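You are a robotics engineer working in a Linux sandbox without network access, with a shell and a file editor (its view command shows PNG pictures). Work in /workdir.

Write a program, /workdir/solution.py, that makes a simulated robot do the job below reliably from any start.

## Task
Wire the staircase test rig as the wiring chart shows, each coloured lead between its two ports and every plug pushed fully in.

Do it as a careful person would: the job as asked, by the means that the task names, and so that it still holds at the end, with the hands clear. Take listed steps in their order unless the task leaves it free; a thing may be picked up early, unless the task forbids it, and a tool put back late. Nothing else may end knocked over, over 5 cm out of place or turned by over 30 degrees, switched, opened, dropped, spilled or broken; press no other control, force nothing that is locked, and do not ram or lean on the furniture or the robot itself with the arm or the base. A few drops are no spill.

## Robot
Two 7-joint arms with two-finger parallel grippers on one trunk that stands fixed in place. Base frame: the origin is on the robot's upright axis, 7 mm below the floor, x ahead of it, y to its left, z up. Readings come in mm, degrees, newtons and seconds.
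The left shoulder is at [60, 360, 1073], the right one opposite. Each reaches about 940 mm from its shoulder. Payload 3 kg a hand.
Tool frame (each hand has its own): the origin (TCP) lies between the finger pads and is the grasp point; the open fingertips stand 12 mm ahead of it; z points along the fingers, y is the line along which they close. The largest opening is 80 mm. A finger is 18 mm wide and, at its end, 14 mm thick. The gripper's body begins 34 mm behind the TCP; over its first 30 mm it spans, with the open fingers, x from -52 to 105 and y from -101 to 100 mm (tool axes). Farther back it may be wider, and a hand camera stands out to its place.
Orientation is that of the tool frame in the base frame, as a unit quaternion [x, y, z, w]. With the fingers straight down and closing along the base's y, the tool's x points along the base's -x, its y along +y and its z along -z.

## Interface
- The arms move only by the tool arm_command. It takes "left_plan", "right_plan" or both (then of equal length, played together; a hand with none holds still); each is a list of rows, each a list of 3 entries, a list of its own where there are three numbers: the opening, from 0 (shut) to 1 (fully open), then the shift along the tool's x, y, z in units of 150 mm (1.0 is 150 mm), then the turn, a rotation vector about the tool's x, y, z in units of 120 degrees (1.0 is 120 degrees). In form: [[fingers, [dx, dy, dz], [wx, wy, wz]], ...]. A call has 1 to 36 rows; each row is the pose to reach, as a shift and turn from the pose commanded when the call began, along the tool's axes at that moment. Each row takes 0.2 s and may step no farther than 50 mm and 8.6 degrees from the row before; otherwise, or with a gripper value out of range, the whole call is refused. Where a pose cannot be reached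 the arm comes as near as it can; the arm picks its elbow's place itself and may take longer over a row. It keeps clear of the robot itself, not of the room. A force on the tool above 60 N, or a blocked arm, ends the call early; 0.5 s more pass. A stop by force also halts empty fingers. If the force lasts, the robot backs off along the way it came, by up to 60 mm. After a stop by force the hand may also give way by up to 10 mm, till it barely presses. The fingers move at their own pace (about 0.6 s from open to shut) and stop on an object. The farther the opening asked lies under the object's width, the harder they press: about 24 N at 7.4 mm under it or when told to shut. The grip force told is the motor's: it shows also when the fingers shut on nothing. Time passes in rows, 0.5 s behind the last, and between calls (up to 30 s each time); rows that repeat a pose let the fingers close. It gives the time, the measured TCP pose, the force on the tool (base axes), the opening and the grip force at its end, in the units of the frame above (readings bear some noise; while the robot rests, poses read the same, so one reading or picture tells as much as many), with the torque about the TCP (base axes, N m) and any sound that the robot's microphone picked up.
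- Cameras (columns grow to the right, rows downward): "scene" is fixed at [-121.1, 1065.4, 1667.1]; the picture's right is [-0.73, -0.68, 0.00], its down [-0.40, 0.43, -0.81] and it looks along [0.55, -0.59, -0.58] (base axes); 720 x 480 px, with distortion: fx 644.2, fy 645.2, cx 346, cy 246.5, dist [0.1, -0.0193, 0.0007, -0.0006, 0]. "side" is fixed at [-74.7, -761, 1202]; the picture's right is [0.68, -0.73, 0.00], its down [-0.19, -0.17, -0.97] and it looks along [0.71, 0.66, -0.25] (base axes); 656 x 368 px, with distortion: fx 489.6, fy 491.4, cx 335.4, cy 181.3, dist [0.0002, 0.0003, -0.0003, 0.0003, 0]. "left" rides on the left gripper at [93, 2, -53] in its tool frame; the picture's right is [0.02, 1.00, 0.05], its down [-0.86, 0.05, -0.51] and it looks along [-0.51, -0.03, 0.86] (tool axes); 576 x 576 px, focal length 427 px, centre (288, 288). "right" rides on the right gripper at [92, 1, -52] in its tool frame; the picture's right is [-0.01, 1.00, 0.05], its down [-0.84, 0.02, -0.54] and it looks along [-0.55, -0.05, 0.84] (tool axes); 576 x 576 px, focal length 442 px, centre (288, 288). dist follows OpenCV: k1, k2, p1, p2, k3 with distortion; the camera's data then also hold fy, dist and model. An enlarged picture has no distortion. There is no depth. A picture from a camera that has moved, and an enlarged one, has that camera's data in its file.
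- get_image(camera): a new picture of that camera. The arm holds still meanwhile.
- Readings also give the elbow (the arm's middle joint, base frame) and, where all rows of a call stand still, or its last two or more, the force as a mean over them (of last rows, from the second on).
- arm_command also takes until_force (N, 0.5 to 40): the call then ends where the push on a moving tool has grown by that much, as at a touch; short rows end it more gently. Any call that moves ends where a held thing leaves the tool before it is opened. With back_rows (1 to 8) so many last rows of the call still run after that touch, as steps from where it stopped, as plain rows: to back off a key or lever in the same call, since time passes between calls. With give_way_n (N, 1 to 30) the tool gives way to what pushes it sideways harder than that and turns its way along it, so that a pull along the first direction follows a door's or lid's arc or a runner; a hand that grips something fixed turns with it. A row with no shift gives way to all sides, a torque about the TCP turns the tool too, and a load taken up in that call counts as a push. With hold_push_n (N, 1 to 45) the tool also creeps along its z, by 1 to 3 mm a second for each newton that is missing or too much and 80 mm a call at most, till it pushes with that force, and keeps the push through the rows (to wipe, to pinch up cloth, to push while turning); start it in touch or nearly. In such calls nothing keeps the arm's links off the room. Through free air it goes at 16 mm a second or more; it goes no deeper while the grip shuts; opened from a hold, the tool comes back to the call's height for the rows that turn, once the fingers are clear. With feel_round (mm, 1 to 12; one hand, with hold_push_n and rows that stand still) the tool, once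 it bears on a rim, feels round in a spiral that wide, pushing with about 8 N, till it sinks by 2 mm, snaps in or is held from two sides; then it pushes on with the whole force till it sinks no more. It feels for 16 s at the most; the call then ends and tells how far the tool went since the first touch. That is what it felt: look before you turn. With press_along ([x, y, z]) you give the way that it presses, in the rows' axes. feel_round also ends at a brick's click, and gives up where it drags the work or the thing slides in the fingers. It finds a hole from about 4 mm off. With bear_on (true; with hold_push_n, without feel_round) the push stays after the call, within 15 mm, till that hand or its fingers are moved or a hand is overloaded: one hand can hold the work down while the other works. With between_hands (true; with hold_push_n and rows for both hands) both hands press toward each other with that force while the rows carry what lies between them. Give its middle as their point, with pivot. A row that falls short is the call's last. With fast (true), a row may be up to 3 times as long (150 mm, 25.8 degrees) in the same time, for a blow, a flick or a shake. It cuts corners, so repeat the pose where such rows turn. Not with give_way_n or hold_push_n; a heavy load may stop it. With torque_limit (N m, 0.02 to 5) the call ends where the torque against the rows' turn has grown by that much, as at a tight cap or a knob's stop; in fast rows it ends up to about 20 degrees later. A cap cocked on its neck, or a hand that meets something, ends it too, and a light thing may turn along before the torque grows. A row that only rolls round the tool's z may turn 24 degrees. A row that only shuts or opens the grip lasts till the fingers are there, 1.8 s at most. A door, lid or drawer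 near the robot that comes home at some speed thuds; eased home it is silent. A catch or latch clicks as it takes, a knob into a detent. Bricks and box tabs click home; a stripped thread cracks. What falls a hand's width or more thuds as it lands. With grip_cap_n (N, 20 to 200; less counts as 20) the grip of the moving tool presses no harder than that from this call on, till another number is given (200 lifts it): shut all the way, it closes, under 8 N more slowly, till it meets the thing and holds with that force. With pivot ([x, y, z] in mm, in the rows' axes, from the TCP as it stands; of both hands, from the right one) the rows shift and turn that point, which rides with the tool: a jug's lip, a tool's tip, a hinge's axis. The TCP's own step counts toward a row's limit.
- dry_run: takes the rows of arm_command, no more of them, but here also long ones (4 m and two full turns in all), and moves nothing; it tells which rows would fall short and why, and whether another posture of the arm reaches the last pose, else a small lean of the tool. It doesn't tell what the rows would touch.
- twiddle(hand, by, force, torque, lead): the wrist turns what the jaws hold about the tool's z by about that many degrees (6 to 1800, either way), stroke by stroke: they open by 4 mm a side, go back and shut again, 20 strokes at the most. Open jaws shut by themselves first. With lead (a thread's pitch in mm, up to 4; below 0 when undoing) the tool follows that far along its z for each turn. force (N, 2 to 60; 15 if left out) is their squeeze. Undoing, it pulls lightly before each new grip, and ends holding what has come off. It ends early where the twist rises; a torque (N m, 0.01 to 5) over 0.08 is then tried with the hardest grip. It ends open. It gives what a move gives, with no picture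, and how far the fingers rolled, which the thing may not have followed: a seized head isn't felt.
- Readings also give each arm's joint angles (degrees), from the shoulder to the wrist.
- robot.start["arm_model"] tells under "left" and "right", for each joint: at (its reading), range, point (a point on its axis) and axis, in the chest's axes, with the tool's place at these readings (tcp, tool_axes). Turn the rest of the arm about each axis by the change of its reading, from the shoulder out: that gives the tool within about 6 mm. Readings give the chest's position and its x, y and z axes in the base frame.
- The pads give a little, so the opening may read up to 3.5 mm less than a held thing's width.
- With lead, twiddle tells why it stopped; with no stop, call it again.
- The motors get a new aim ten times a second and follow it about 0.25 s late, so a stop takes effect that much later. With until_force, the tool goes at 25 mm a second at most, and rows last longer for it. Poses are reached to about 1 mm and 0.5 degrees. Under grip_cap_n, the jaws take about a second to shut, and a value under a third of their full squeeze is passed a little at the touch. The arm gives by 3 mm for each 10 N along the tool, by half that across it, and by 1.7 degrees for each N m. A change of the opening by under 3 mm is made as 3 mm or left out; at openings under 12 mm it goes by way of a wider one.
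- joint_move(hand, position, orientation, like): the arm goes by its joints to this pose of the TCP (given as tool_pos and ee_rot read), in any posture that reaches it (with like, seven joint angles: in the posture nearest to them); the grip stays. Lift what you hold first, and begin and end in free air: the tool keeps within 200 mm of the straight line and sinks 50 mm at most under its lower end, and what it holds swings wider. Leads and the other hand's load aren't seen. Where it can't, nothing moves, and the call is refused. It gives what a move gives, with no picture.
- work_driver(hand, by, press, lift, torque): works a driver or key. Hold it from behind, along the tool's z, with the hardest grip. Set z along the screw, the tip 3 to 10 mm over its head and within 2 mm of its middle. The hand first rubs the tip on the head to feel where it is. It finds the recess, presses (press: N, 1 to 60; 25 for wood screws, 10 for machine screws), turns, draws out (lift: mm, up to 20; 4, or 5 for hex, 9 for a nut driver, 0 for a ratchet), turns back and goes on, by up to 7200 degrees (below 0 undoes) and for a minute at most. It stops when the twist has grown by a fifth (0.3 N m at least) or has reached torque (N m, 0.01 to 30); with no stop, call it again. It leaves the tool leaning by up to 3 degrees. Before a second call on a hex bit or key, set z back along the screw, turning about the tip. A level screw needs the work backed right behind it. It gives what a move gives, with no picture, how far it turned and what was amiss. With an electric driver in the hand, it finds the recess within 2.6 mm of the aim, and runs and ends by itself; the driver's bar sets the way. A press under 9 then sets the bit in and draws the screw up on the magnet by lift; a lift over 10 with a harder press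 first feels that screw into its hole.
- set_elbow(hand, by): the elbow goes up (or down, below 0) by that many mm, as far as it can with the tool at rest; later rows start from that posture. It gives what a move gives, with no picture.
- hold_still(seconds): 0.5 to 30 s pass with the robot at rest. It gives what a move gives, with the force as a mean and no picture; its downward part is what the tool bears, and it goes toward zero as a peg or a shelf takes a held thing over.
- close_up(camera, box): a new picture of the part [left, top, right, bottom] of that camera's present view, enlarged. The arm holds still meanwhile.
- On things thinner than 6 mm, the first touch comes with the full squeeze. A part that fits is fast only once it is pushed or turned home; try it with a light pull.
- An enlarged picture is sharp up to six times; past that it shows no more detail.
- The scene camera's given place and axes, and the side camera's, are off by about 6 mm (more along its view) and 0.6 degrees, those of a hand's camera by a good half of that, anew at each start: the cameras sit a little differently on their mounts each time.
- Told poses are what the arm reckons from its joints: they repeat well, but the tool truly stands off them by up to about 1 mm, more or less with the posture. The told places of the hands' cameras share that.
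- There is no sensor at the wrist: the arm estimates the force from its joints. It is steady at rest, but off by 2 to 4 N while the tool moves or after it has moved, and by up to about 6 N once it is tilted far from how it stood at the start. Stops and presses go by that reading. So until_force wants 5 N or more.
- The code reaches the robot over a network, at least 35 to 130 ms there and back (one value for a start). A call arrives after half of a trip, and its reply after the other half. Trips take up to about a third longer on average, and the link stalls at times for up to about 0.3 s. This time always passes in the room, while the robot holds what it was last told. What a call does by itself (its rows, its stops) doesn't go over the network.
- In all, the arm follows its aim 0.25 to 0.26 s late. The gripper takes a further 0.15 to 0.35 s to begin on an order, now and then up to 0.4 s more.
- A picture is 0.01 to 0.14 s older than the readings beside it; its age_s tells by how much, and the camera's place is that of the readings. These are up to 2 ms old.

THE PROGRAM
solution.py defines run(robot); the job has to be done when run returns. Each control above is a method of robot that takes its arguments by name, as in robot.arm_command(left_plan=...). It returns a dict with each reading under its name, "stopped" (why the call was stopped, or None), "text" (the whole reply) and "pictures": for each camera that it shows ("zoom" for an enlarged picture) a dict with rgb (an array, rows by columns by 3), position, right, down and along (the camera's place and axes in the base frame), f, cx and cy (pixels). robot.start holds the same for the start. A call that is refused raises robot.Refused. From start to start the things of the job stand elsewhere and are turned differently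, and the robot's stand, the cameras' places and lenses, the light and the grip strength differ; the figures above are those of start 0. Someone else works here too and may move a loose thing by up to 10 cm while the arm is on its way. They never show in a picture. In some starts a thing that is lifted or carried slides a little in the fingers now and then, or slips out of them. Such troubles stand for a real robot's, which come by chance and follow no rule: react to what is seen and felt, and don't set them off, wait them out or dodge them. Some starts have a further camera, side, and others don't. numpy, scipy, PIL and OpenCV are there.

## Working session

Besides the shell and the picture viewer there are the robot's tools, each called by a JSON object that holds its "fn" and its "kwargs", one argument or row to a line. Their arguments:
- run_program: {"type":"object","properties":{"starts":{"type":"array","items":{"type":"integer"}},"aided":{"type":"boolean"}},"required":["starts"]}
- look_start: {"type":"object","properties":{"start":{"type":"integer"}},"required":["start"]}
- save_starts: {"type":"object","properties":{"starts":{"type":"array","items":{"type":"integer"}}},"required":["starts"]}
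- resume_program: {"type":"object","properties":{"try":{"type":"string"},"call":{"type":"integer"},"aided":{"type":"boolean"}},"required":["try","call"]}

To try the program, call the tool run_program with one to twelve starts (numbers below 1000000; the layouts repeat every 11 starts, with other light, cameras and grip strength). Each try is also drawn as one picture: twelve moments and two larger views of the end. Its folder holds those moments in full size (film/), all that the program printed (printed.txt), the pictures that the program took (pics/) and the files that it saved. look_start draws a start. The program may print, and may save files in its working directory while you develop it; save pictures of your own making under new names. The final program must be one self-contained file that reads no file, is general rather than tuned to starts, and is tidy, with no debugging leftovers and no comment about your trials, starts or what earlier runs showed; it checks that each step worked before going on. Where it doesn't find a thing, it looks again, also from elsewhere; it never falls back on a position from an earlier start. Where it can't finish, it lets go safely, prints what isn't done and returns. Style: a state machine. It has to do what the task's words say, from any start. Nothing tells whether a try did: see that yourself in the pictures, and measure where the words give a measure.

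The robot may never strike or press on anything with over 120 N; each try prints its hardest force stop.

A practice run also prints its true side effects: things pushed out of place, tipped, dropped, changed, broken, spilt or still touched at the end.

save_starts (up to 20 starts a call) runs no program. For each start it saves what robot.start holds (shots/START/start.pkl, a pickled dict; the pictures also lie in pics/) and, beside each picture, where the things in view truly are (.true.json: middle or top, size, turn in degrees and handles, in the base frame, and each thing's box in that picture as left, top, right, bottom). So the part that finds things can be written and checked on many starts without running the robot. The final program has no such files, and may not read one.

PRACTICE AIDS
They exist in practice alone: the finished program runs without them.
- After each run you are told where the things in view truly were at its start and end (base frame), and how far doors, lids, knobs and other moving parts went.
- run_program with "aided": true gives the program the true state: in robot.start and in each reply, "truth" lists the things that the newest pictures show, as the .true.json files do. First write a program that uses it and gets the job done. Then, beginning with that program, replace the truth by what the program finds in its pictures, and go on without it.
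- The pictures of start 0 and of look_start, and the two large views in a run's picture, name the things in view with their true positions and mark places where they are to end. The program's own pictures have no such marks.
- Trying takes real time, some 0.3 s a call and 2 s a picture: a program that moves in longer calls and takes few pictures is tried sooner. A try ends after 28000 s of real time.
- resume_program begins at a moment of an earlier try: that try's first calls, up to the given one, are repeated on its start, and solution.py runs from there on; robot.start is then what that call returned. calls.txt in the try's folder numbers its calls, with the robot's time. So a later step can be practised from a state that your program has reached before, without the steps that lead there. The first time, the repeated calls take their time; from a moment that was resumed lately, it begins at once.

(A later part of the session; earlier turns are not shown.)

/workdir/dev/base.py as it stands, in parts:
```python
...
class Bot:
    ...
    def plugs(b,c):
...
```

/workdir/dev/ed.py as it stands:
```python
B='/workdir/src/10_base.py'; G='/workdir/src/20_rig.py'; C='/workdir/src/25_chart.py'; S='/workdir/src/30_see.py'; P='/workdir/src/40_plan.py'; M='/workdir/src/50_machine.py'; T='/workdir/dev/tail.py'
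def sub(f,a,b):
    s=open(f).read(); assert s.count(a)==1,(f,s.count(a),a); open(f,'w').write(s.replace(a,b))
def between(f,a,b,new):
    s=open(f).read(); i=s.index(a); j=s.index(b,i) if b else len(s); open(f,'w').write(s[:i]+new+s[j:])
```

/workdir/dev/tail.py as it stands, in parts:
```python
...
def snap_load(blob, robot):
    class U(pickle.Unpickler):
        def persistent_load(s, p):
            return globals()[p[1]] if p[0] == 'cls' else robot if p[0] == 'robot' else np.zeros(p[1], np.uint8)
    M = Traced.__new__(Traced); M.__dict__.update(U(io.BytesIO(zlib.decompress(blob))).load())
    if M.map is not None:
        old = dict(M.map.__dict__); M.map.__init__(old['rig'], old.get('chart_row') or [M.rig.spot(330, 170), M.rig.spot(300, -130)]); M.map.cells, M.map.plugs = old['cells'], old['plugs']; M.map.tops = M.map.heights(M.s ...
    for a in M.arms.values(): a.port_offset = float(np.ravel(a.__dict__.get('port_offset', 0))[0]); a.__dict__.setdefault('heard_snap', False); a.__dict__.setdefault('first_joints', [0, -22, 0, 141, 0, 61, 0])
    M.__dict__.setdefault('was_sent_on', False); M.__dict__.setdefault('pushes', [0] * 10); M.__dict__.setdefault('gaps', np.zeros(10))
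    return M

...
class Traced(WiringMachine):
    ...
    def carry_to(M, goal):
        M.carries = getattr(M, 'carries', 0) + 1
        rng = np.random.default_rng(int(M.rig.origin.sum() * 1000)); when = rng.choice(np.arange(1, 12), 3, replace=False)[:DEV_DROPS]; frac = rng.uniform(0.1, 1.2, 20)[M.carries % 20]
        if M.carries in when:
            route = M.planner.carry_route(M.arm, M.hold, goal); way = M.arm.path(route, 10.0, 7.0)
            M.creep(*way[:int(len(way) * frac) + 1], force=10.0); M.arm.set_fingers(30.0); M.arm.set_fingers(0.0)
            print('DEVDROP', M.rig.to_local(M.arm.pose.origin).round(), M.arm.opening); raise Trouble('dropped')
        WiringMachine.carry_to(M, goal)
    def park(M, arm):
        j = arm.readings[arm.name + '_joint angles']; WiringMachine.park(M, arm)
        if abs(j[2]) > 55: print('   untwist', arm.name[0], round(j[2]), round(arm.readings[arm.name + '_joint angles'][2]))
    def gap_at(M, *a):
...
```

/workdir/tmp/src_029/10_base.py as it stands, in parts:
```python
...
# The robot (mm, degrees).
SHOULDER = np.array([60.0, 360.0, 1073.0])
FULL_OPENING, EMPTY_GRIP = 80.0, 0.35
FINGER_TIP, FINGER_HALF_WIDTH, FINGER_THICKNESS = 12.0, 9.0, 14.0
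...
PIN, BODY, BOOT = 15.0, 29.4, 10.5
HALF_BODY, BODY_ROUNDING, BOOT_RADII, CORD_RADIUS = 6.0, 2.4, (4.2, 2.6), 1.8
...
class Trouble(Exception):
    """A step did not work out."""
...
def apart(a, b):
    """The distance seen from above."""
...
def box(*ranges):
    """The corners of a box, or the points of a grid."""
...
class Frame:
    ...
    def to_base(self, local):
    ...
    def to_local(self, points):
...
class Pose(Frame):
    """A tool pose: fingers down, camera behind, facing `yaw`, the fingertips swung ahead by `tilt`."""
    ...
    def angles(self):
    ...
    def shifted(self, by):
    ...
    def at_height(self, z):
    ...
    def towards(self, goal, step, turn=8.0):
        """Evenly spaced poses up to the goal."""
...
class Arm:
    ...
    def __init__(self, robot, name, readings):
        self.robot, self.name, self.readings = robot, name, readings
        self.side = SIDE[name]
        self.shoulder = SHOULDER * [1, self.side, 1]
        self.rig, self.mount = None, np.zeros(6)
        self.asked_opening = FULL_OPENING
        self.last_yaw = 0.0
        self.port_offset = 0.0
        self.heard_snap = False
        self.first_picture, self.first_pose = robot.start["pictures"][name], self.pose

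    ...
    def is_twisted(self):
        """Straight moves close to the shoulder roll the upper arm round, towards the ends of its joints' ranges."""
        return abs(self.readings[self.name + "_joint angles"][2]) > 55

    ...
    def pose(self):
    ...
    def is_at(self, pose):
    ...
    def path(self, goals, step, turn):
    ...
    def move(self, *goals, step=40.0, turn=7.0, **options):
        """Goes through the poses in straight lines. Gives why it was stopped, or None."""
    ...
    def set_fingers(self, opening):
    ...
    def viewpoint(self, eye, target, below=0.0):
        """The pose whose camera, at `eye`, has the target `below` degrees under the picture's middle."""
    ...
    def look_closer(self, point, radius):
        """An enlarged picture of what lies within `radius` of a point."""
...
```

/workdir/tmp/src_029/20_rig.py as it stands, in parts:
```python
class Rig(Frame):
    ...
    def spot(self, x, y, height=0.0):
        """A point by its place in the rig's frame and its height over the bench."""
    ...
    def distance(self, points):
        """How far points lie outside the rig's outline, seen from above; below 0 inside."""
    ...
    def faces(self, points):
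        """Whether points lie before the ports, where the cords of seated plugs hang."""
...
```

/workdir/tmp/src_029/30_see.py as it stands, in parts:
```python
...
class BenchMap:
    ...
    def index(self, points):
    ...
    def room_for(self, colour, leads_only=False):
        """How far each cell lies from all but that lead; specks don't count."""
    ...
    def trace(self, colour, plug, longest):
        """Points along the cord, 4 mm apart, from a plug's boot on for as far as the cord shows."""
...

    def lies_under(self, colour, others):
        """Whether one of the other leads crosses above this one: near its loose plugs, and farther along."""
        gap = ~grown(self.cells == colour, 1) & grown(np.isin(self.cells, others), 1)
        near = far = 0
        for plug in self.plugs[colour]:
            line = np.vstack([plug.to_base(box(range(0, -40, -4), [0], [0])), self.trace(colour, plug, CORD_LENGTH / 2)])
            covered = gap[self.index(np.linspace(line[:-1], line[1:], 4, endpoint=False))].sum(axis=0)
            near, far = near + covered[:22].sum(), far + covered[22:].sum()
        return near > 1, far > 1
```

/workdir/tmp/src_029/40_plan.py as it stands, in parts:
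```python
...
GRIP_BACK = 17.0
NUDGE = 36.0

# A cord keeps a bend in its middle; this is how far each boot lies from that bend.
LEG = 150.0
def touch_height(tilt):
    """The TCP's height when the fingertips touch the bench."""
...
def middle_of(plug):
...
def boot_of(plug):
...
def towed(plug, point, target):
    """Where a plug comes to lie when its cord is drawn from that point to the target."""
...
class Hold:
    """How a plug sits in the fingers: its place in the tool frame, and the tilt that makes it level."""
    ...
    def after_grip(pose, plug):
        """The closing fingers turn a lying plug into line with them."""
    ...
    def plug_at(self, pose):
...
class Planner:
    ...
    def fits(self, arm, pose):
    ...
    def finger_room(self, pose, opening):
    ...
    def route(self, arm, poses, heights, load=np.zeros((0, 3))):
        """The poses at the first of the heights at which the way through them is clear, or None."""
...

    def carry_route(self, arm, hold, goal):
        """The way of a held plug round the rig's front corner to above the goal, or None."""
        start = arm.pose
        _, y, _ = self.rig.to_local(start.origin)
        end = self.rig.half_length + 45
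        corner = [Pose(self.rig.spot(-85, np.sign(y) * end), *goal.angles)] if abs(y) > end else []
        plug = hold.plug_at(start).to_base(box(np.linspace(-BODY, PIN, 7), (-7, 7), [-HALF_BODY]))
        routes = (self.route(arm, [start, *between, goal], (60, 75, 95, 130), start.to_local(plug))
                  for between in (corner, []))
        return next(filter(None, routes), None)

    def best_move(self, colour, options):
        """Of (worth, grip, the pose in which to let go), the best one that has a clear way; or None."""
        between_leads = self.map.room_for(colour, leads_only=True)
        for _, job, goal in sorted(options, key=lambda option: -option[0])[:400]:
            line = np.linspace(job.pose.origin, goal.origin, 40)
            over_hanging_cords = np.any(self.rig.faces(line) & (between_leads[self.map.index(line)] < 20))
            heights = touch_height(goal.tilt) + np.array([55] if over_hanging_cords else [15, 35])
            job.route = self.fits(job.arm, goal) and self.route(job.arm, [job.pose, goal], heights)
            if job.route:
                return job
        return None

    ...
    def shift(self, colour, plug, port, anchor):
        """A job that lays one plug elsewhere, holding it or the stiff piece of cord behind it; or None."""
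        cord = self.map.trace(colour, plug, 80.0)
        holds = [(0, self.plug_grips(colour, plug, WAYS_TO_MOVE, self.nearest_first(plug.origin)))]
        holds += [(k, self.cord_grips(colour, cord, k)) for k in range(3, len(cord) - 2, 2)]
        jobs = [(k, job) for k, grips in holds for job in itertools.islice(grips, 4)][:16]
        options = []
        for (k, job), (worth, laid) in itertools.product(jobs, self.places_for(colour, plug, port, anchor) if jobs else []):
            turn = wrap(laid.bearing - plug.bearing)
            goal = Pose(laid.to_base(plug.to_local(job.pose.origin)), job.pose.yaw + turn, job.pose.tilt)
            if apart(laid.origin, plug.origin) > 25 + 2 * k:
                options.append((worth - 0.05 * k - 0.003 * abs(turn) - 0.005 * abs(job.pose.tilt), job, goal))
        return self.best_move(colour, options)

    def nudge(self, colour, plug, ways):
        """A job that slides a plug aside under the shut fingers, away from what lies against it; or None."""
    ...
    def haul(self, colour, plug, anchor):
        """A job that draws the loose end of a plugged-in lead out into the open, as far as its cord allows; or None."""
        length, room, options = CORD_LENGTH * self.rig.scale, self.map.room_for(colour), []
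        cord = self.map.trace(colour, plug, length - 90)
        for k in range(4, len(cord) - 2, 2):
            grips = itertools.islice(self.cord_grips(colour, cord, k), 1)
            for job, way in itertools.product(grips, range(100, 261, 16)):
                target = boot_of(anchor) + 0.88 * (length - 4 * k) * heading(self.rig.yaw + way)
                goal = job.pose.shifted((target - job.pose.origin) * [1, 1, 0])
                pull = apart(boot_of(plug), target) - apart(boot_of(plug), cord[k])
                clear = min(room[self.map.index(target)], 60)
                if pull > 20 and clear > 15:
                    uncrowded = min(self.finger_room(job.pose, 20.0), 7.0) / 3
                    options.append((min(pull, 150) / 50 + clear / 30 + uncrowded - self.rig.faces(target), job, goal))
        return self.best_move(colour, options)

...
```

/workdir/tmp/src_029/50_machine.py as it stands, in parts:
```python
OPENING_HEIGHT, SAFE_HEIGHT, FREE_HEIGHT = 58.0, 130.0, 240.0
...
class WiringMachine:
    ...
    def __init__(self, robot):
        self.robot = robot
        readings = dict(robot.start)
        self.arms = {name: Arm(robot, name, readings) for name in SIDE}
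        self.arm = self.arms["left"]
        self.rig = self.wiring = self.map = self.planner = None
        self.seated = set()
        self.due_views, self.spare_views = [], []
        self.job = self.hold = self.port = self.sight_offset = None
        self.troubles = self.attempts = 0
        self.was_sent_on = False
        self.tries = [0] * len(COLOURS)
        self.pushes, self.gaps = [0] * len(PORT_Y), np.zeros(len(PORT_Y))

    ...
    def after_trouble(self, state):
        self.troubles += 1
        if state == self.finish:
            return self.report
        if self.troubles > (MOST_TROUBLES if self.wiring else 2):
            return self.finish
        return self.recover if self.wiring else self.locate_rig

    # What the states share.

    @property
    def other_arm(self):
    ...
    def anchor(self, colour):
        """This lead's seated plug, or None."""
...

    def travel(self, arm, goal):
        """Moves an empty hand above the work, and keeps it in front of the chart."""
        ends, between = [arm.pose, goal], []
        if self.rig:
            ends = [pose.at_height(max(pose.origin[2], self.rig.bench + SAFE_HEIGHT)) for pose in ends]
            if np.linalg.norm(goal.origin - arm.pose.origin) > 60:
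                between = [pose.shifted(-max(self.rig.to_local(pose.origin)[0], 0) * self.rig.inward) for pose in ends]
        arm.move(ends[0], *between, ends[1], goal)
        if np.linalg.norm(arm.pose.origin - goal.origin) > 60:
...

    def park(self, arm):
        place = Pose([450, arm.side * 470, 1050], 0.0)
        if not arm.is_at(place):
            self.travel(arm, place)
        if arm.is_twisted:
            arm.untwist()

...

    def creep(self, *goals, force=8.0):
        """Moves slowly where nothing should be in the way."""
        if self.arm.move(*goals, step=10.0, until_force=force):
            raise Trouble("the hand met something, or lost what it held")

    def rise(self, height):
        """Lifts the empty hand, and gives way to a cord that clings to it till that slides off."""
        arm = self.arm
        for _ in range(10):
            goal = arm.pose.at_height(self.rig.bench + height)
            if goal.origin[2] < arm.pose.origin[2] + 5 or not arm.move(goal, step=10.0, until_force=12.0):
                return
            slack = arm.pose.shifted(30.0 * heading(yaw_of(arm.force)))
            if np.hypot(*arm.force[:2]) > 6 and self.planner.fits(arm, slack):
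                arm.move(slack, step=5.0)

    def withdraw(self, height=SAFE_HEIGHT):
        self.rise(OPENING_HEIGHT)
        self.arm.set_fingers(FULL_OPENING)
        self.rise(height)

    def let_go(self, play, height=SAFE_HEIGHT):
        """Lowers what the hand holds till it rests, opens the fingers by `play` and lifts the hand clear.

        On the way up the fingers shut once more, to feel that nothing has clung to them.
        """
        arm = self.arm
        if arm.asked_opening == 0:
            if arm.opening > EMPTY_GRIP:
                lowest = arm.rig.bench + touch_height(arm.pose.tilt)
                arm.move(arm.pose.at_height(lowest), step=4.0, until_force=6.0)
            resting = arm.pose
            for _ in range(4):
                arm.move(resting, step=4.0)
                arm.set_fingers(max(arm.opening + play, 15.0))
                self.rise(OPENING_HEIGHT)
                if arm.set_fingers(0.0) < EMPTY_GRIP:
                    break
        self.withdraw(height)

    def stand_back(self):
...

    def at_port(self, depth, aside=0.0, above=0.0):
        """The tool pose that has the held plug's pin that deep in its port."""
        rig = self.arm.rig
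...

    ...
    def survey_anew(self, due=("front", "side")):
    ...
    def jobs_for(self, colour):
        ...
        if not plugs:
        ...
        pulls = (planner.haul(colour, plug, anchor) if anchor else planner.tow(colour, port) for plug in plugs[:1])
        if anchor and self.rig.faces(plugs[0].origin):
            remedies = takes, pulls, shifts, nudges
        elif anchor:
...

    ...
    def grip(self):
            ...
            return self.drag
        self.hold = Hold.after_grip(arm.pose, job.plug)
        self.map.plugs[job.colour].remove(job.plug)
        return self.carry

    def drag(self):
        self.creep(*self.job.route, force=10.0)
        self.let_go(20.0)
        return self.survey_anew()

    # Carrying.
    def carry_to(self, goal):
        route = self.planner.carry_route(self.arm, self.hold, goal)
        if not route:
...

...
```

```bash
cd /workdir && python3 dev/maps.py 3 029_start79:179:216 && cat tmp/t13.py
```

```text
exec(open('/workdir/dev/replay.py').read())
def show(M,j): return j and f"{COLOURS[j.colour]} {'cord' if not j.plug else 'plug' if j.width else 'NUDGE'} {j.arm.name[0]} {M.rig.to_local(j.pose.origin)[:2].round()} {j.pose.angles[:2].round()}"+(f" -> {(M.rig.to_local(j.route[-1].origin)+[0,0,29]).round()} {j.route[-1].yaw:.0f}" if j.route else '')
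for a in sys.argv[1:]:
    run,n=a.split(':'); R=Rec(run); k=max(k for k in R.at('choose') if R.states[k][1]<=int(n)); M=R.machine(k)
    t=time.time(); cs=sorted([c for c in range(5) if M.map.plugs[c]],key=M.turn_of)
    print(a,[COLOURS[c] for c in cs],' | '.join(show(M,j) for j in M.jobs_for(cs[0])),round(time.time()-t,1))
```

View /workdir/tmp/m.png

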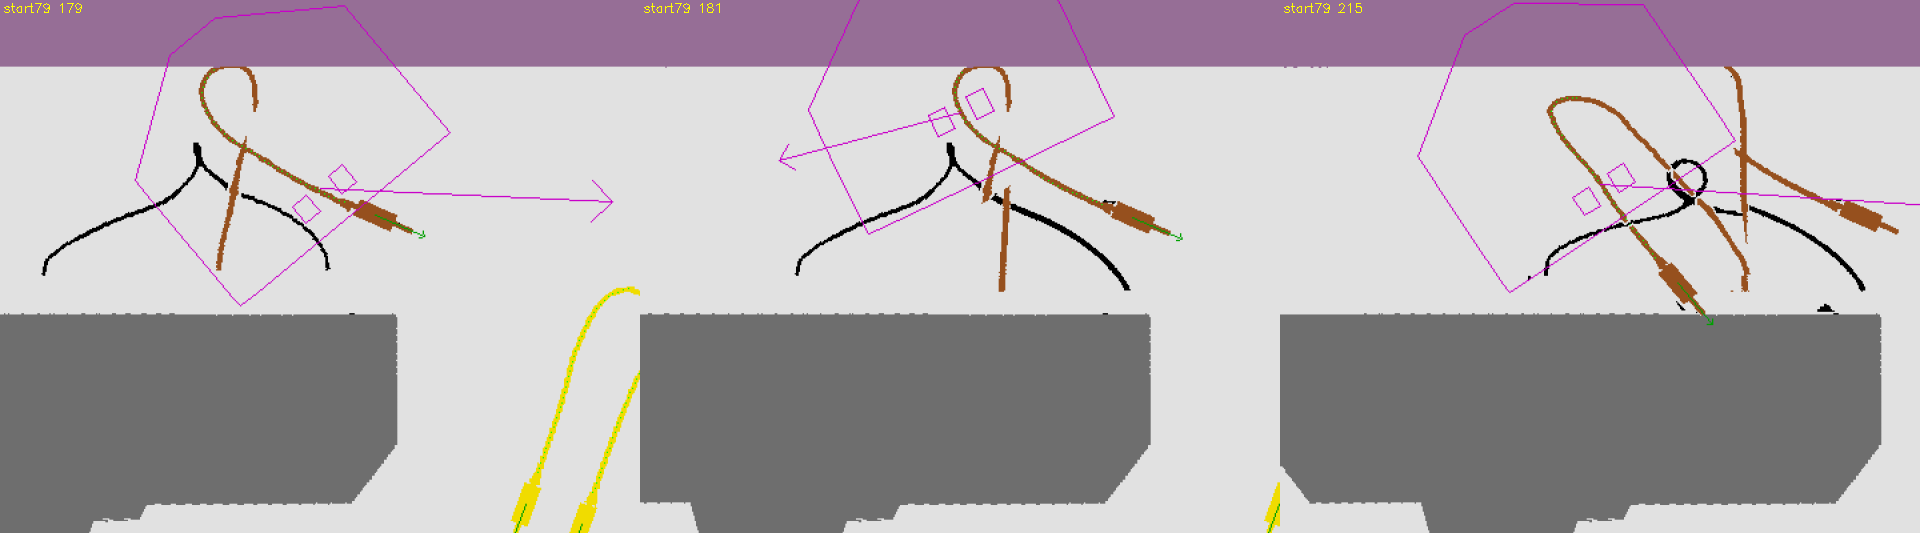

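```bash
cd /workdir && python3 tmp/t13.py 029_start79:179 029_start79:181 029_start79:215 029_start79:369 029_start79:374 024_start56:109 024_start56:141 024_start56:294; ls runs | grep -E '^01[4-9]|^02[0-3]'
```

```text
029_start79:179 ['brown', 'yellow', 'blue', 'red'] brown cord l [-99. 174.] [33. 25.] -> [-89. 393.  30.] 33 | brown cord l [-97. 177.] [35. 25.] -> [-147.  244.   30.] 40 0.8
029_start79:181 ['brown', 'yellow', 'blue', 'red'] brown cord r [-156.   89.] [18.  0.] -> [-120.  -47.   67.] 18 | brown cord l [-95. 180.] [38. 25.] -> [-147.  244.   30.] 42 0.9
029_start79:215 ['brown', 'yellow', 'blue', 'red'] brown cord r [-102.   21.] [27. 25.] -> [-81. 352.  70.] 27 | brown cord r [-62.  54.] [ 4. 25.] -> [-149.  245.   70.] 35 0.7
029_start79:369 ['yellow', 'blue', 'red'] yellow cord l [-173.  154.] [-22.   0.] -> [-70. 328.  28.] -22 0.6
029_start79:374 ['yellow', 'blue', 'red'] yellow cord l [-94. 203.] [-61.  25.] -> [-78. 370.  30.] -61 0.4
024_start56:109 ['black', 'yellow', 'brown', 'blue', 'red'] black cord l [-161.  202.] [-16.   0.] -> [-121.  359.   27.] -16 | black cord l [-94. 139.] [-218.  -25.] -> [-133.  257.   49.] -46 0.8
024_start56:141 ['black', 'yellow', 'brown', 'blue', 'red'] black cord l [-93. 277.] [-79.   0.] -> [-140.  397.   27.] -79 | black plug l [-113.  185.] [51. 25.] -> [-135.  288.   29.] -102 0.7
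024_start56:294 ['black', 'brown', 'yellow', 'red', 'blue'] black cord r [-172.   83.] [-21.   0.] -> [-155.  -45.   27.] -21 | black plug l [-135.   36.] [-78. -25.] -> [-131.  306.   69.] 49 | black NUDGE r [-143.   33.] [-53.   0.] -> [-171.   11.   24.] -53 | black NUDGE r [-146.   37.] [-53.  25.] -> [-174.   15.   27.] -53 0.9
014_start26
014_start34
014_start35
014_start37
014_start38
014_start42
015_start42
016_start42
017_start42
018_start42
019_start42
020_start42
021_start42
022_start42
023_start42
```

```bash
cd /workdir && cat > tmp/e0.py <<'EOF'
SHOTS=[]
def shots(M, eye=(-220, -260, 70), r=70):
    arm, o = M.arm, M.other_arm
    o.asked_opening = 80
    t = arm.pose.origin
    M.travel(o, o.viewpoint(t + M.rig.axes @ (np.array(eye, float) * [1, arm.side, 1]), t, 10))
    SHOTS.append(cv2.resize(o.look_closer(t, r).rgb[::-1, ::-1], (384, 384)))
    L = SHOTS + [SHOTS[0] * 0] * (-len(SHOTS) % 4)
    cv2.imwrite('shots.png', np.vstack([np.hstack(L[i:i + 4]) for i in range(0, len(L), 4)])[..., ::-1])
    print(len(SHOTS), (M.rig.to_local(arm.pose.origin) + [0, 0, 29]).round(), arm.pose.angles.round(), arm.force, arm.opening)
EOF
(cat tmp/e0.py; cat <<'EOF'
def experiment(M):
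    arm = M.arm; arm.asked_opening = 15; arm.last_yaw = -60
    arm.set_fingers(60); shots(M)
    p = arm.pose
    for yaw in (-15, 30, 75):
        print(arm.move(Pose(p.origin, yaw), step=10, until_force=12)); shots(M)
    for h in (85, 110, 140, 180):
        print(arm.move(arm.pose.at_height(M.rig.bench + h), step=10, until_force=12)); shots(M)
EOF
) > tmp/e1.py; python3 dev/exp.py 029_start79 640 tmp/e1.py
```

```text
recover 636
```

{"fn": "resume_program", "kwargs": {
  "try": "029_start79",
  "call": 640
}}

```text
start 79: the program ran to its end; ended at 1360 s after 24 calls; force stops 0; side effects: none; picture: runs/031_start79/film.png
truly, at the start (base frame, mm): brown test lead middle [666.0, 187.0, 742.0]; brown plug middle [764.0, 132.0, 746.0], turned -130.0 degrees; brown plug middle [735.0, 99.0, 746.0], turned -130.0 degrees; black test lead middle [707.0, 366.0, 742.0]; black plug middle [815.0, 337.0, 746.0], turned -116.0 degrees; black plug middle [795.0, 298.0, 746.0], turned -116.0 degrees; yellow test lead middle [803.0, 214.0, 742.0]; yellow plug middle [911.0, 185.0, 746.0], turned -117.0 degrees; yellow plug middle [891.0, 145.0, 746.0], turned -117.0 degrees; red test lead middle [777.0, -513.0, 748.0]; red plug middle [875.0, -464.0, 746.0], turned -75.0 degrees; red plug middle [887.0, -507.0, 746.0], turned -75.0 degrees; blue test lead middle [701.0, -462.0, 742.0]; blue plug middle [797.0, -519.0, 746.0], turned -132.0 degrees; blue plug middle [768.0, -552.0, 746.0], turned -132.0 degrees; right test rig rocker middle [751.0, -230.0, 819.0], turned to -6.0 degrees (shut -6.0, open 6.0)
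truly, at the end (base frame, mm): brown test lead middle [616.0, -58.0, 767.0]; brown plug middle [713.0, -43.0, 768.0], turned -98.0 degrees; brown plug middle [707.0, -94.0, 768.0], turned 78.0 degrees; black test lead middle [649.0, -69.0, 759.0]; black plug middle [696.0, -184.0, 768.0], turned -97.0 degrees; black plug middle [722.0, 34.0, 768.0], turned -97.0 degrees; yellow test lead middle [663.0, 118.0, 751.0]; yellow plug middle [622.0, 103.0, 747.0], turned 144.0 degrees; yellow plug middle [718.0, -4.0, 768.0], turned -97.0 degrees; red test lead middle [599.0, -254.0, 764.0]; red plug middle [681.0, -313.0, 768.0], turned -97.0 degrees; red plug middle [687.0, -261.0, 768.0], turned -97.0 degrees; blue test lead middle [601.0, -232.0, 760.0]; blue plug middle [676.0, -351.0, 768.0], turned -97.0 degrees; blue plug middle [702.0, -133.0, 768.0], turned -97.0 degrees; left test rig rocker middle [778.0, -12.0, 819.0], turned to -6.0 degrees (shut -6.0, open 6.0)
truly, parts that move: right test rig rocker turns from -6 (shut) to 6 (open) degrees: -6 at the start, -6 to -6 on the way, -6 at the end; left test rig rocker turns from -6 (shut) to 6 (open) degrees: -6 at the start, -6 to -6 on the way, -6 at the end
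```

```bash
cd /workdir && head -c 1200 runs/031_start79/printed.txt | tr -s ' '
```

```text
[640 1334s] experiment 
1 [-82. 376. 57.] [-60. 25. 0.] [ 1.2 -0.1 1. ] 60.1
None
2 [-82. 375. 57.] [-15. -0. 0.] [ 2.4 0. -0.6] 60.1
None
3 [-82. 376. 57.] [30. -0. -0.] [ 3. 0.8 -0.2] 60.1
None
4 [-81. 376. 57.] [75. 0. -0.] [ 2. -0.6 -0.9] 60.1
None
5 [-81. 376. 85.] [75. 0. -0.] [ 2. -0.4 -0.8] 60.1
None
6 [-81. 376. 109.] [75. 0. -0.] [ 2.1 0.3 -0.6] 60.1
None
7 [-81. 376. 140.] [75. 0. -0.] [ 2.2 -0.5 -0.1] 60.1
None
8 [-82. 376. 179.] [75. 0. -0.] [ 1.4 1.1 -0.2] 60.1
real 28
 
```

View /workdir/runs/031_start79/shots.png

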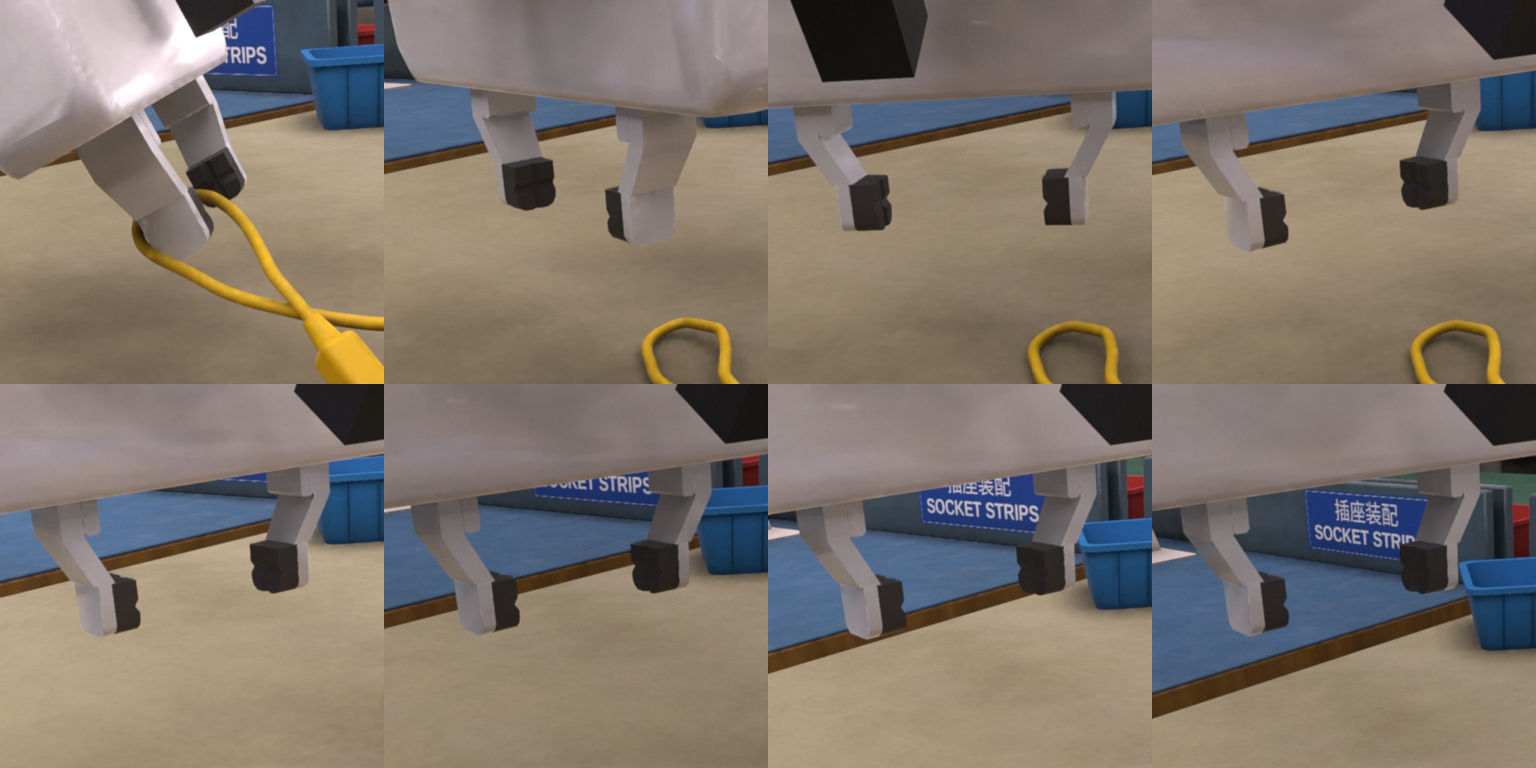

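```bash
cd /workdir && cat > tmp/p30.py <<'EOF'
exec(open('/workdir/dev/ed.py').read())
sub(B,'[2]) > 55','[2]) > 70')
sub(T,'if abs(j[2]) > 55','if abs(j[2]) > 70')
sub(M,'self.troubles = self.attempts = 0','self.troubles = self.attempts = self.snags = 0')
sub(T,"M.__dict__.setdefault('was_sent_on', False);","M.__dict__.setdefault('was_sent_on', False); M.__dict__.setdefault('snags', 0);")
sub(M,'''            return self.finish
        return self.recover if self.wiring else self.locate_rig
''','''            return self.finish
        if self.arm.holds_plug and state in (self.carry, self.aim, self.insert):
            self.snags += 1
            return self.carry if self.snags < 2 else self.set_down
        return self.recover if self.wiring else self.locate_rig
''')
sub(B,'''        self.shoulder = SHOULDER * [1, self.side, 1]
''','''        self.shoulder = SHOULDER * [1, self.side, 1]
        self.parked = Pose(PARKED * [1, self.side, 1], 0.0)
''')
sub(B,'''SHOULDER = np.array([60.0, 360.0, 1073.0])
''','''SHOULDER, PARKED = np.array([60.0, 360.0, 1073.0]), np.array([450.0, 470.0, 1050.0])
''')
sub(T,"a.__dict__.setdefault('heard_snap', False);","a.__dict__.setdefault('heard_snap', False); a.parked = Pose(PARKED * [1, a.side, 1], 0.0);")
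sub(M,'''        place = Pose([450, arm.side * 470, 1050], 0.0)
        if not arm.is_at(place):
            self.travel(arm, place)
        if arm.is_twisted:''','''        if not arm.is_at(arm.parked):
            self.travel(arm, arm.parked)
        if arm.is_twisted:''')
between(M,'    def creep(self','    def at_port(','''    def creep(self, *goals, force=8.0):
        """Moves slowly where nothing should be in the way, and backs off from what is."""
        arm = self.arm
        way = [arm.pose, *arm.path(goals, 10.0, 7.0)]
        if arm.move(*goals, step=10.0, until_force=force):
            reached = np.argmin([np.linalg.norm(pose.origin - arm.pose.origin) for pose in way])
            arm.move(*way[reached::-1][1:4], step=10.0)
            raise Trouble("the hand met something, or lost what it held")

    def twist_free(self, turn):
        """Turns the open hand to and fro, so that a cord which hangs on the upper edge of a pad slides off."""
        arm, here = self.arm, self.arm.pose
        for yaw in (here.yaw + turn, here.yaw - turn):
            way = here.towards(Pose(here.origin, yaw), 10.0, 6.0)
            arm.move(*itertools.takewhile(lambda pose: self.planner.fits(arm, pose), way), until_force=12.0)
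            arm.move(here, until_force=20.0)

    def draw_to(self, goal):
        """Moves the empty hand slowly, and frees it from a cord that holds it back."""
        arm = self.arm
        for turn in (60, 100, 140, 170):
            with contextlib.suppress(Trouble):
                return self.creep(goal, force=12.0)
            self.twist_free(turn)
        raise Trouble(f"a cord holds the {arm.name} hand")

    def rise(self, height):
        if self.arm.pose.origin[2] < self.rig.bench + height - 5:
            self.draw_to(self.arm.pose.at_height(self.rig.bench + height))

    def withdraw(self):
        self.rise(OPENING_HEIGHT)
        self.arm.set_fingers(FULL_OPENING)
        self.rise(SAFE_HEIGHT)

    def let_go(self, play, lower=True):
        """Lowers what the hand holds till it rests, opens the fingers by `play` and lifts the hand clear.

        On the way up the fingers shut once more, to feel that nothing has stayed between them.
        """
        arm = self.arm
        if arm.asked_opening == 0:
            if lower and arm.opening > EMPTY_GRIP:
                lowest = arm.rig.bench + touch_height(arm.pose.tilt)
                arm.move(arm.pose.at_height(lowest), step=4.0, until_force=6.0)
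            arm.set_fingers(max(arm.opening + play, 15.0))
            self.rise(OPENING_HEIGHT)
            for turn in (50, 90, 130):
                if arm.set_fingers(0.0) < EMPTY_GRIP:
                    break
                arm.set_fingers(50.0)
                self.twist_free(turn)
        self.withdraw()

    def stand_back(self):
        if self.planner:
            self.let_go(9.0, lower=self.arm.holds_plug)
            self.rise(FREE_HEIGHT)
            self.draw_to(self.before_chart(self.arm.pose))
            self.draw_to(self.arm.parked)
        self.park(self.other_arm)
        self.park(self.arm)

''')
between(M,'    def travel(self','    def park(','''    def before_chart(self, pose):
        return pose.shifted(-max(self.rig.to_local(pose.origin)[0], 0) * self.rig.inward)

    def travel(self, arm, goal):
        """Moves an empty hand above the work, and keeps it in front of the chart."""
        ends, between = [arm.pose, goal], []
        if self.rig:
            ends = [pose.at_height(max(pose.origin[2], self.rig.bench + SAFE_HEIGHT)) for pose in ends]
            if np.linalg.norm(goal.origin - arm.pose.origin) > 60:
                between = [self.before_chart(pose) for pose in ends]
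        arm.move(ends[0], *between, ends[1], goal)
        if np.linalg.norm(arm.pose.origin - goal.origin) > 60:
            raise Trouble(f"the {arm.name} hand did not get where it was sent")

''')
sub(M,'''        self.hold = Hold.after_grip(arm.pose, job.plug)
''','''        self.hold, self.snags = Hold.after_grip(arm.pose, job.plug), 0
''')
sub(M,'''        self.creep(*self.job.route, force=10.0)
        self.let_go(20.0)
        return self.survey_anew()
''','''        """The cord of a seated plug springs up when it is pressed down, so that one is let go from above."""
        is_tethered = self.anchor(self.job.colour) and not self.job.plug
        self.creep(*self.job.route, force=10.0)
        self.let_go(20.0, lower=not is_tethered)
        return self.recover if is_tethered else self.survey_anew()
''')
sub(M,'''self.planner.carry_route(self.arm, self.hold, goal)''','''self.planner.carry_route(self.arm, self.hold, goal, self.snags > 0)''')
sub(T,'''M.planner.carry_route(M.arm, M.hold, goal)''','''M.planner.carry_route(M.arm, M.hold, goal, False)''')
between(P,'    def carry_route(','    def best_move(','''    def carry_route(self, arm, hold, goal, extra_high):
        """The way of a held plug round the rig's front corner, and over the cords there, to above the goal; or None."""
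        start = arm.pose
        _, y, _ = self.rig.to_local(start.origin)
        end = self.rig.half_length + 45
        corner = [Pose(self.rig.spot(-85, np.sign(y) * end), *goal.angles)] if abs(y) > end else []
        plug = hold.plug_at(start).to_base(box(np.linspace(-BODY, PIN, 7), (-7, 7), [-HALF_BODY]))
        routes = (self.route(arm, [start, *between, goal], CARRY_HEIGHTS[extra_high:], start.to_local(plug))
                  for between in (corner, []))
        return next(filter(None, routes), None)

''')
sub(P,'''NUDGE = 36.0
''','''NUDGE = 36.0
CARRY_HEIGHTS = (90.0, 130.0)
''')
EOF
python3 tmp/p30.py; grep -n "stand_back\|withdraw\|let_go" src/50_machine.py
```

```text
135:    def withdraw(self):
140:    def let_go(self, play, lower=True):
157:        self.withdraw()
159:    def stand_back(self):
161:            self.let_go(9.0, lower=self.arm.holds_plug)
358:        self.withdraw()
379:        self.let_go(20.0, lower=not is_tethered)
406:        self.let_go(12.0)
492:        self.withdraw()
534:        self.stand_back()
538:        self.stand_back()
```

```bash
cd /workdir && cat > tmp/p31.py <<'EOF'
exec(open('/workdir/dev/ed.py').read())
between(M,'    def stand_back(self','    def at_port(','''    def stand_back(self):
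        if self.planner:
            self.let_go(9.0, lower=self.arm.holds_plug)
            self.rise(FREE_HEIGHT)
        self.park(self.other_arm)
        if self.planner:
            self.draw_to(self.before_chart(self.arm.pose), self.arm.parked)
        self.park(self.arm)

''')
sub(M,'def draw_to(self, goal):','def draw_to(self, *goals):')
sub(M,'return self.creep(goal, force=12.0)','return self.creep(*goals, force=12.0)')
sub(M,'''        if anchor and self.rig.faces(plugs[0].origin):
''','''        if anchor and self.rig.faces(plugs[0].origin) and self.map.is_entangled(colour, plugs[0]):
''')
sub(S,'''    def lies_under(self''','''    def is_entangled(self, colour, plug):
        """Whether a plug, or the cord behind it, touches another lead."""
        line = np.vstack([plug.to_base(box(range(0, -40, -4), [0], [0])), self.trace(colour, plug, 80.0)])
        return self.room_for(colour, leads_only=True)[self.index(line)].min() < 8

    def lies_under(self''')
between(P,'''                pull = apart(boot_of(plug), target) - apart(boot_of(plug), cord[k])''','''        return self.best_move(colour, options)

    def tow_grips''','''                gain = self.rig.distance(middle_of(towed(plug, cord[k], target))) - self.rig.distance(middle_of(plug))
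                clear = min(room[self.map.index(target)], 60)
                if gain > 10 and clear > 15:
                    uncrowded = min(self.finger_room(job.pose, 20.0), 7.0) / 3
                    options.append((min(gain, 75) / 25 + clear / 30 + uncrowded - self.rig.faces(target), job, goal))
''')
EOF
python3 tmp/p31.py; python3 tmp/t13.py 029_start79:179 029_start79:181 029_start79:215 029_start79:369 029_start79:374 024_start56:109 024_start56:141 024_start56:294
```

```text
029_start79:179 ['brown', 'yellow', 'blue', 'red'] brown cord l [-97. 177.] [35. 25.] -> [-147.  244.   30.] 40 | brown cord l [-99. 174.] [33. 25.] -> [-89. 393.  30.] 33 0.8
029_start79:181 ['brown', 'yellow', 'blue', 'red'] brown cord l [-95. 180.] [38. 25.] -> [-147.  244.   30.] 42 | brown cord l [-97. 177.] [36. 25.] -> [-89. 393.  30.] 36 0.9
029_start79:215 ['brown', 'yellow', 'blue', 'red'] brown cord r [-111.   15.] [30.  0.] -> [-138.  319.   67.] 30 | brown cord r [-62.  54.] [ 4. 25.] -> [-149.  245.   70.] 35 0.8
029_start79:369 ['yellow', 'blue', 'red'] yellow cord l [-173.  154.] [-22.   0.] -> [-117.  313.   28.] -22 0.6
029_start79:374 ['yellow', 'blue', 'red'] yellow cord l [-90. 196.] [-61.  25.] -> [-138.  357.   30.] -61 0.5
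024_start56:109 ['black', 'yellow', 'brown', 'blue', 'red'] black cord l [-94. 139.] [-218.  -25.] -> [-133.  257.   49.] -46 | black cord l [-96. 142.] [-37.  25.] -> [-87. 458.  29.] -37 0.9
024_start56:141 ['black', 'yellow', 'brown', 'blue', 'red'] black plug l [-113.  185.] [51. 25.] -> [-135.  288.   29.] -102 | black cord l [-93. 277.] [-79.   0.] -> [-140.  397.   27.] -79 0.8
024_start56:294 ['black', 'brown', 'yellow', 'red', 'blue'] black plug l [-135.   36.] [-78. -25.] -> [-131.  306.   69.] 49 | black NUDGE r [-143.   33.] [-53.   0.] -> [-171.   11.   24.] -53 | black NUDGE r [-146.   37.] [-53.  25.] -> [-174.   15.   27.] -53 0.9
```

```bash
cd /workdir && python3 dev/resume.py 029_start79 351 "DEV_CLOCK=790; CARRY_HEIGHTS=(60.,130.)"
```

```text
carry 351
```

{"fn": "resume_program", "kwargs": {
  "try": "029_start79",
  "call": 351
}}

```text
start 79: the program ran to its end; ended at 791 s after 33 calls; force stops 0; side effects: sr blue is still touched; picture: runs/032_start79/film.png
truly, at the start (base frame, mm): brown test lead middle [666.0, 187.0, 742.0]; brown plug middle [764.0, 132.0, 746.0], turned -130.0 degrees; brown plug middle [735.0, 99.0, 746.0], turned -130.0 degrees; black test lead middle [707.0, 366.0, 742.0]; black plug middle [815.0, 337.0, 746.0], turned -116.0 degrees; black plug middle [795.0, 298.0, 746.0], turned -116.0 degrees; yellow test lead middle [803.0, 214.0, 742.0]; yellow plug middle [911.0, 185.0, 746.0], turned -117.0 degrees; yellow plug middle [891.0, 145.0, 746.0], turned -117.0 degrees; red test lead middle [777.0, -513.0, 748.0]; red plug middle [875.0, -464.0, 746.0], turned -75.0 degrees; red plug middle [887.0, -507.0, 746.0], turned -75.0 degrees; blue test lead middle [701.0, -462.0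, 742.0]; blue plug middle [797.0, -519.0, 746.0], turned -132.0 degrees; blue plug middle [768.0, -552.0, 746.0], turned -132.0 degrees; right test rig rocker middle [751.0, -230.0, 819.0], turned to -6.0 degrees (shut -6.0, open 6.0)
truly, at the end (base frame, mm): brown test lead middle [617.0, -68.0, 766.0]; brown plug middle [713.0, -43.0, 768.0], turned -97.0 degrees; brown plug middle [707.0, -95.0, 768.0], turned 58.0 degrees; black test lead middle [650.0, -64.0, 763.0]; black plug middle [696.0, -184.0, 768.0], turned -97.0 degrees; black plug middle [722.0, 34.0, 768.0], turned -96.0 degrees; yellow test lead middle [618.0, -100.0, 759.0]; yellow plug middle [692.0, -223.0, 768.0], turned -97.0 degrees; yellow plug middle [718.0, -5.0, 768.0], turned -97.0 degrees; red test lead middle [777.0, -514.0, 748.0]; red plug middle [875.0, -464.0, 746.0], turned -75.0 degrees; red plug middle [887.0, -507.0, 746.0], turned -74.0 degrees; blue test lead middle [699.0, -463.0, 742.0]; blue plug middle [799.0, -520.0, 746.0], turned -131.0 degrees; blue plug middle [765.0, -549.0, 746.0], turned -128.0 degrees; right test rig rocker middle [751.0, -230.0, 819.0], turned to -6.0 degrees (shut -6.0, open 6.0)
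truly, parts that move: right test rig rocker turns from -6 (shut) to 6 (open) degrees: -6 at the start, -6 to -6 on the way, -6 at the end; left test rig rocker turns from -6 (shut) to 6 (open) degrees: -6 at the start, -6 to -6 on the way, -6 at the end
```

```bash
cd /workdir && python3 dev/log.py 032_start79; python3 dev/resume.py 029_start79 635 "DEV_CLOCK=1650"
```

```text
== 032_start79  TROUBLE carry: the hand met something, or lost what it held | None P6t19 release@365 ; 376G blue cR [-37 -260] [47 25] o18 -> [-225 -360] 83 DEV STOP real 129
drag 635
```

{"fn": "resume_program", "kwargs": {
  "try": "029_start79",
  "call": 635
}}

```text
start 79: the program ran to its end; ended at 1637 s after 140 calls; force stops 0; side effects: none; picture: runs/033_start79/film.png
truly, at the start (base frame, mm): brown test lead middle [666.0, 187.0, 742.0]; brown plug middle [764.0, 132.0, 746.0], turned -130.0 degrees; brown plug middle [735.0, 99.0, 746.0], turned -130.0 degrees; black test lead middle [707.0, 366.0, 742.0]; black plug middle [815.0, 337.0, 746.0], turned -116.0 degrees; black plug middle [795.0, 298.0, 746.0], turned -116.0 degrees; yellow test lead middle [803.0, 214.0, 742.0]; yellow plug middle [911.0, 185.0, 746.0], turned -117.0 degrees; yellow plug middle [891.0, 145.0, 746.0], turned -117.0 degrees; red test lead middle [777.0, -513.0, 748.0]; red plug middle [875.0, -464.0, 746.0], turned -75.0 degrees; red plug middle [887.0, -507.0, 746.0], turned -75.0 degrees; blue test lead middle [701.0, -462.0, 742.0]; blue plug middle [797.0, -519.0, 746.0], turned -132.0 degrees; blue plug middle [768.0, -552.0, 746.0], turned -132.0 degrees; right test rig rocker middle [751.0, -230.0, 819.0], turned to -6.0 degrees (shut -6.0, open 6.0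)
truly, at the end (base frame, mm): brown test lead middle [620.0, -58.0, 777.0]; brown plug middle [713.0, -43.0, 768.0], turned -97.0 degrees; brown plug middle [707.0, -94.0, 768.0], turned 73.0 degrees; black test lead middle [651.0, -68.0, 761.0]; black plug middle [696.0, -184.0, 768.0], turned -97.0 degrees; black plug middle [722.0, 34.0, 768.0], turned -97.0 degrees; yellow test lead middle [627.0, -105.0, 763.0]; yellow plug middle [692.0, -223.0, 768.0], turned -97.0 degrees; yellow plug middle [718.0, -5.0, 768.0], turned -96.0 degrees; red test lead middle [558.0, -498.0, 745.0]; red plug middle [671.0, -505.0, 746.0], turned -109.0 degrees; red plug middle [628.0, -604.0, 746.0], turned -138.0 degrees; blue test lead middle [558.0, -557.0, 742.0]; blue plug middle [669.0, -566.0, 746.0], turned -99.0 degrees; blue plug middle [662.0, -580.0, 746.0], turned -91.0 degrees; right test rig rocker middle [751.0, -230.0, 819.0], turned to -6.0 degrees (shut -6.0, open 6.0)
truly, parts that move: right test rig rocker turns from -6 (shut) to 6 (open) degrees: -6 at the start, -6 to -6 on the way, -6 at the end; left test rig rocker turns from -6 (shut) to 6 (open) degrees: -6 at the start, -6 to -6 on the way, -6 at the end
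```

```bash
cd /workdir && python3 dev/log.py 033_start79; cat tmp/t9r.py
```

```text
== 033_start79  TROUBLE drag: the hand met something, or lost what it held | None untwist l 127 39; 651G yellow cL [-32 316] [-26 0] -> [-107 290] 16; 673G yellow pR [-75 299] [13] P6t18 release@695  inspect@701 g5 0.6 g6 -0.2 TROUBLE inspect: a plug is not in its port | None; 711 red pR [-100 -389] [-69]; 713G red cR [-131 -336] [-34 0] o23 -> [-85 -411] -34; 734G red cR [-66 -217] [46 25] o18 -> [-54 -329] -48 TROUBLE recover: the right hand did not get where it was sent | None TROUBLE recover: the right hand did not get where it was sent | None TROUBLE recover: the right hand did not get where it was sent | None TROUBLE recover: the right hand did not get where it was sent | None TROUBLE recover: the right hand did not get where it was sent | None TROUBLE recover: the right hand did not get where it was sent | None TROUBLE recover: the right hand did not get where it was sent | None DEV STOP real 305
exec(open('/workdir/tmp/t9.py').read().replace("R.machine(max(k for k,s in enumerate(R.states) if s[1]<=max(int(lo),35)))","R.machine(0)"))
```

```bash
cd /workdir && ls runs | tail -4 && head -c 3500 runs/033_start79/printed.txt | tr -s ' ' | cut -c1-170
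```

```text
030_start79
031_start79
032_start79
033_start79
[635 1317s] drag 
 TROUBLE drag: the hand met something, or lost what it held | None
[637 1329s] recover 
[646 1360s] survey 
 untwist l 127 39
[651 1370s] choose 
[651 1370s] approach yellow plug left [ -3. 325.] [-22. 25.] op 36 -> [-91. 316.] 22
[653 1373s] touch_down yellow cord left [-32. 316.] [-26. 0.] op 26 -> [-107. 290.] 16
[657 1383s] grip 
[659 1385s] drag 
[665 1398s] recover 
[669 1421s] survey 
[673 1428s] choose 
[673 1428s] approach yellow plug right [-75. 299.] [13. 18.] op 26
[676 1434s] touch_down yellow plug right [-75. 299.] [13. 18.] op 26
[680 1443s] grip 
[682 1445s] carry 
[684 1464s] aim 
[689 1471s] insert port 6 tilt 18.1 place [-15.8 0. 14.1]
[692 1477s] push depth 7.8 off [0.9 0.4]
[695 1482s] release 
[701 1492s] check_seat 
[701 1492s] survey 
[701 1492s] inspect 
 gap 5 0.6
 gap 6 -0.2
 TROUBLE inspect: a plug is not in its port | None
[704 1498s] recover 
[707 1516s] survey 
[711 1522s] choose 
[711 1522s] approach red plug right [-100. -389.] [-69. 18.] op 26
[713 1525s] survey 
[713 1525s] choose 
[713 1525s] approach red cord right [-134. -337.] [142. -40.] op 26 -> [-157. -220.] 131
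[715 1534s] touch_down red cord right [-131. -336.] [-34. 0.] op 23 -> [ -85. -411.] -34
[719 1548s] grip 
[721 1550s] drag 
[727 1563s] recover 
[730 1576s] survey 
[734 1582s] choose 
[734 1582s] approach red cord right [ -65. -217.] [45. 25.] op 18 -> [ -54. -329.] -49
[736 1586s] touch_down red cord right [ -66. -217.] [46. 25.] op 18 -> [ -54. -329.] -48
[740 1595s] grip 
[742 1597s] drag 
[748 1611s] recover 
 TROUBLE recover: the right hand did not get where it was sent | None
[752 1617s] recover 
 TROUBLE recover: the right hand did not get where it was sent | None
[756 1621s] recover 
 TROUBLE recover: the right hand did not get where it was sent | None
[760 1625s] recover 
 TROUBLE recover: the right hand did not get where it was sent | None
[764 1628s] recover 
 TROUBLE recover: the right hand did not get where it was sent | None
[768 1632s] recover 
 TROUBLE recover: the right hand did not get where it was sent | None
[772 1635s] recover 
 TROUBLE recover: the right hand did not get where it was sent | None
DEV STOP
real 305
 
```

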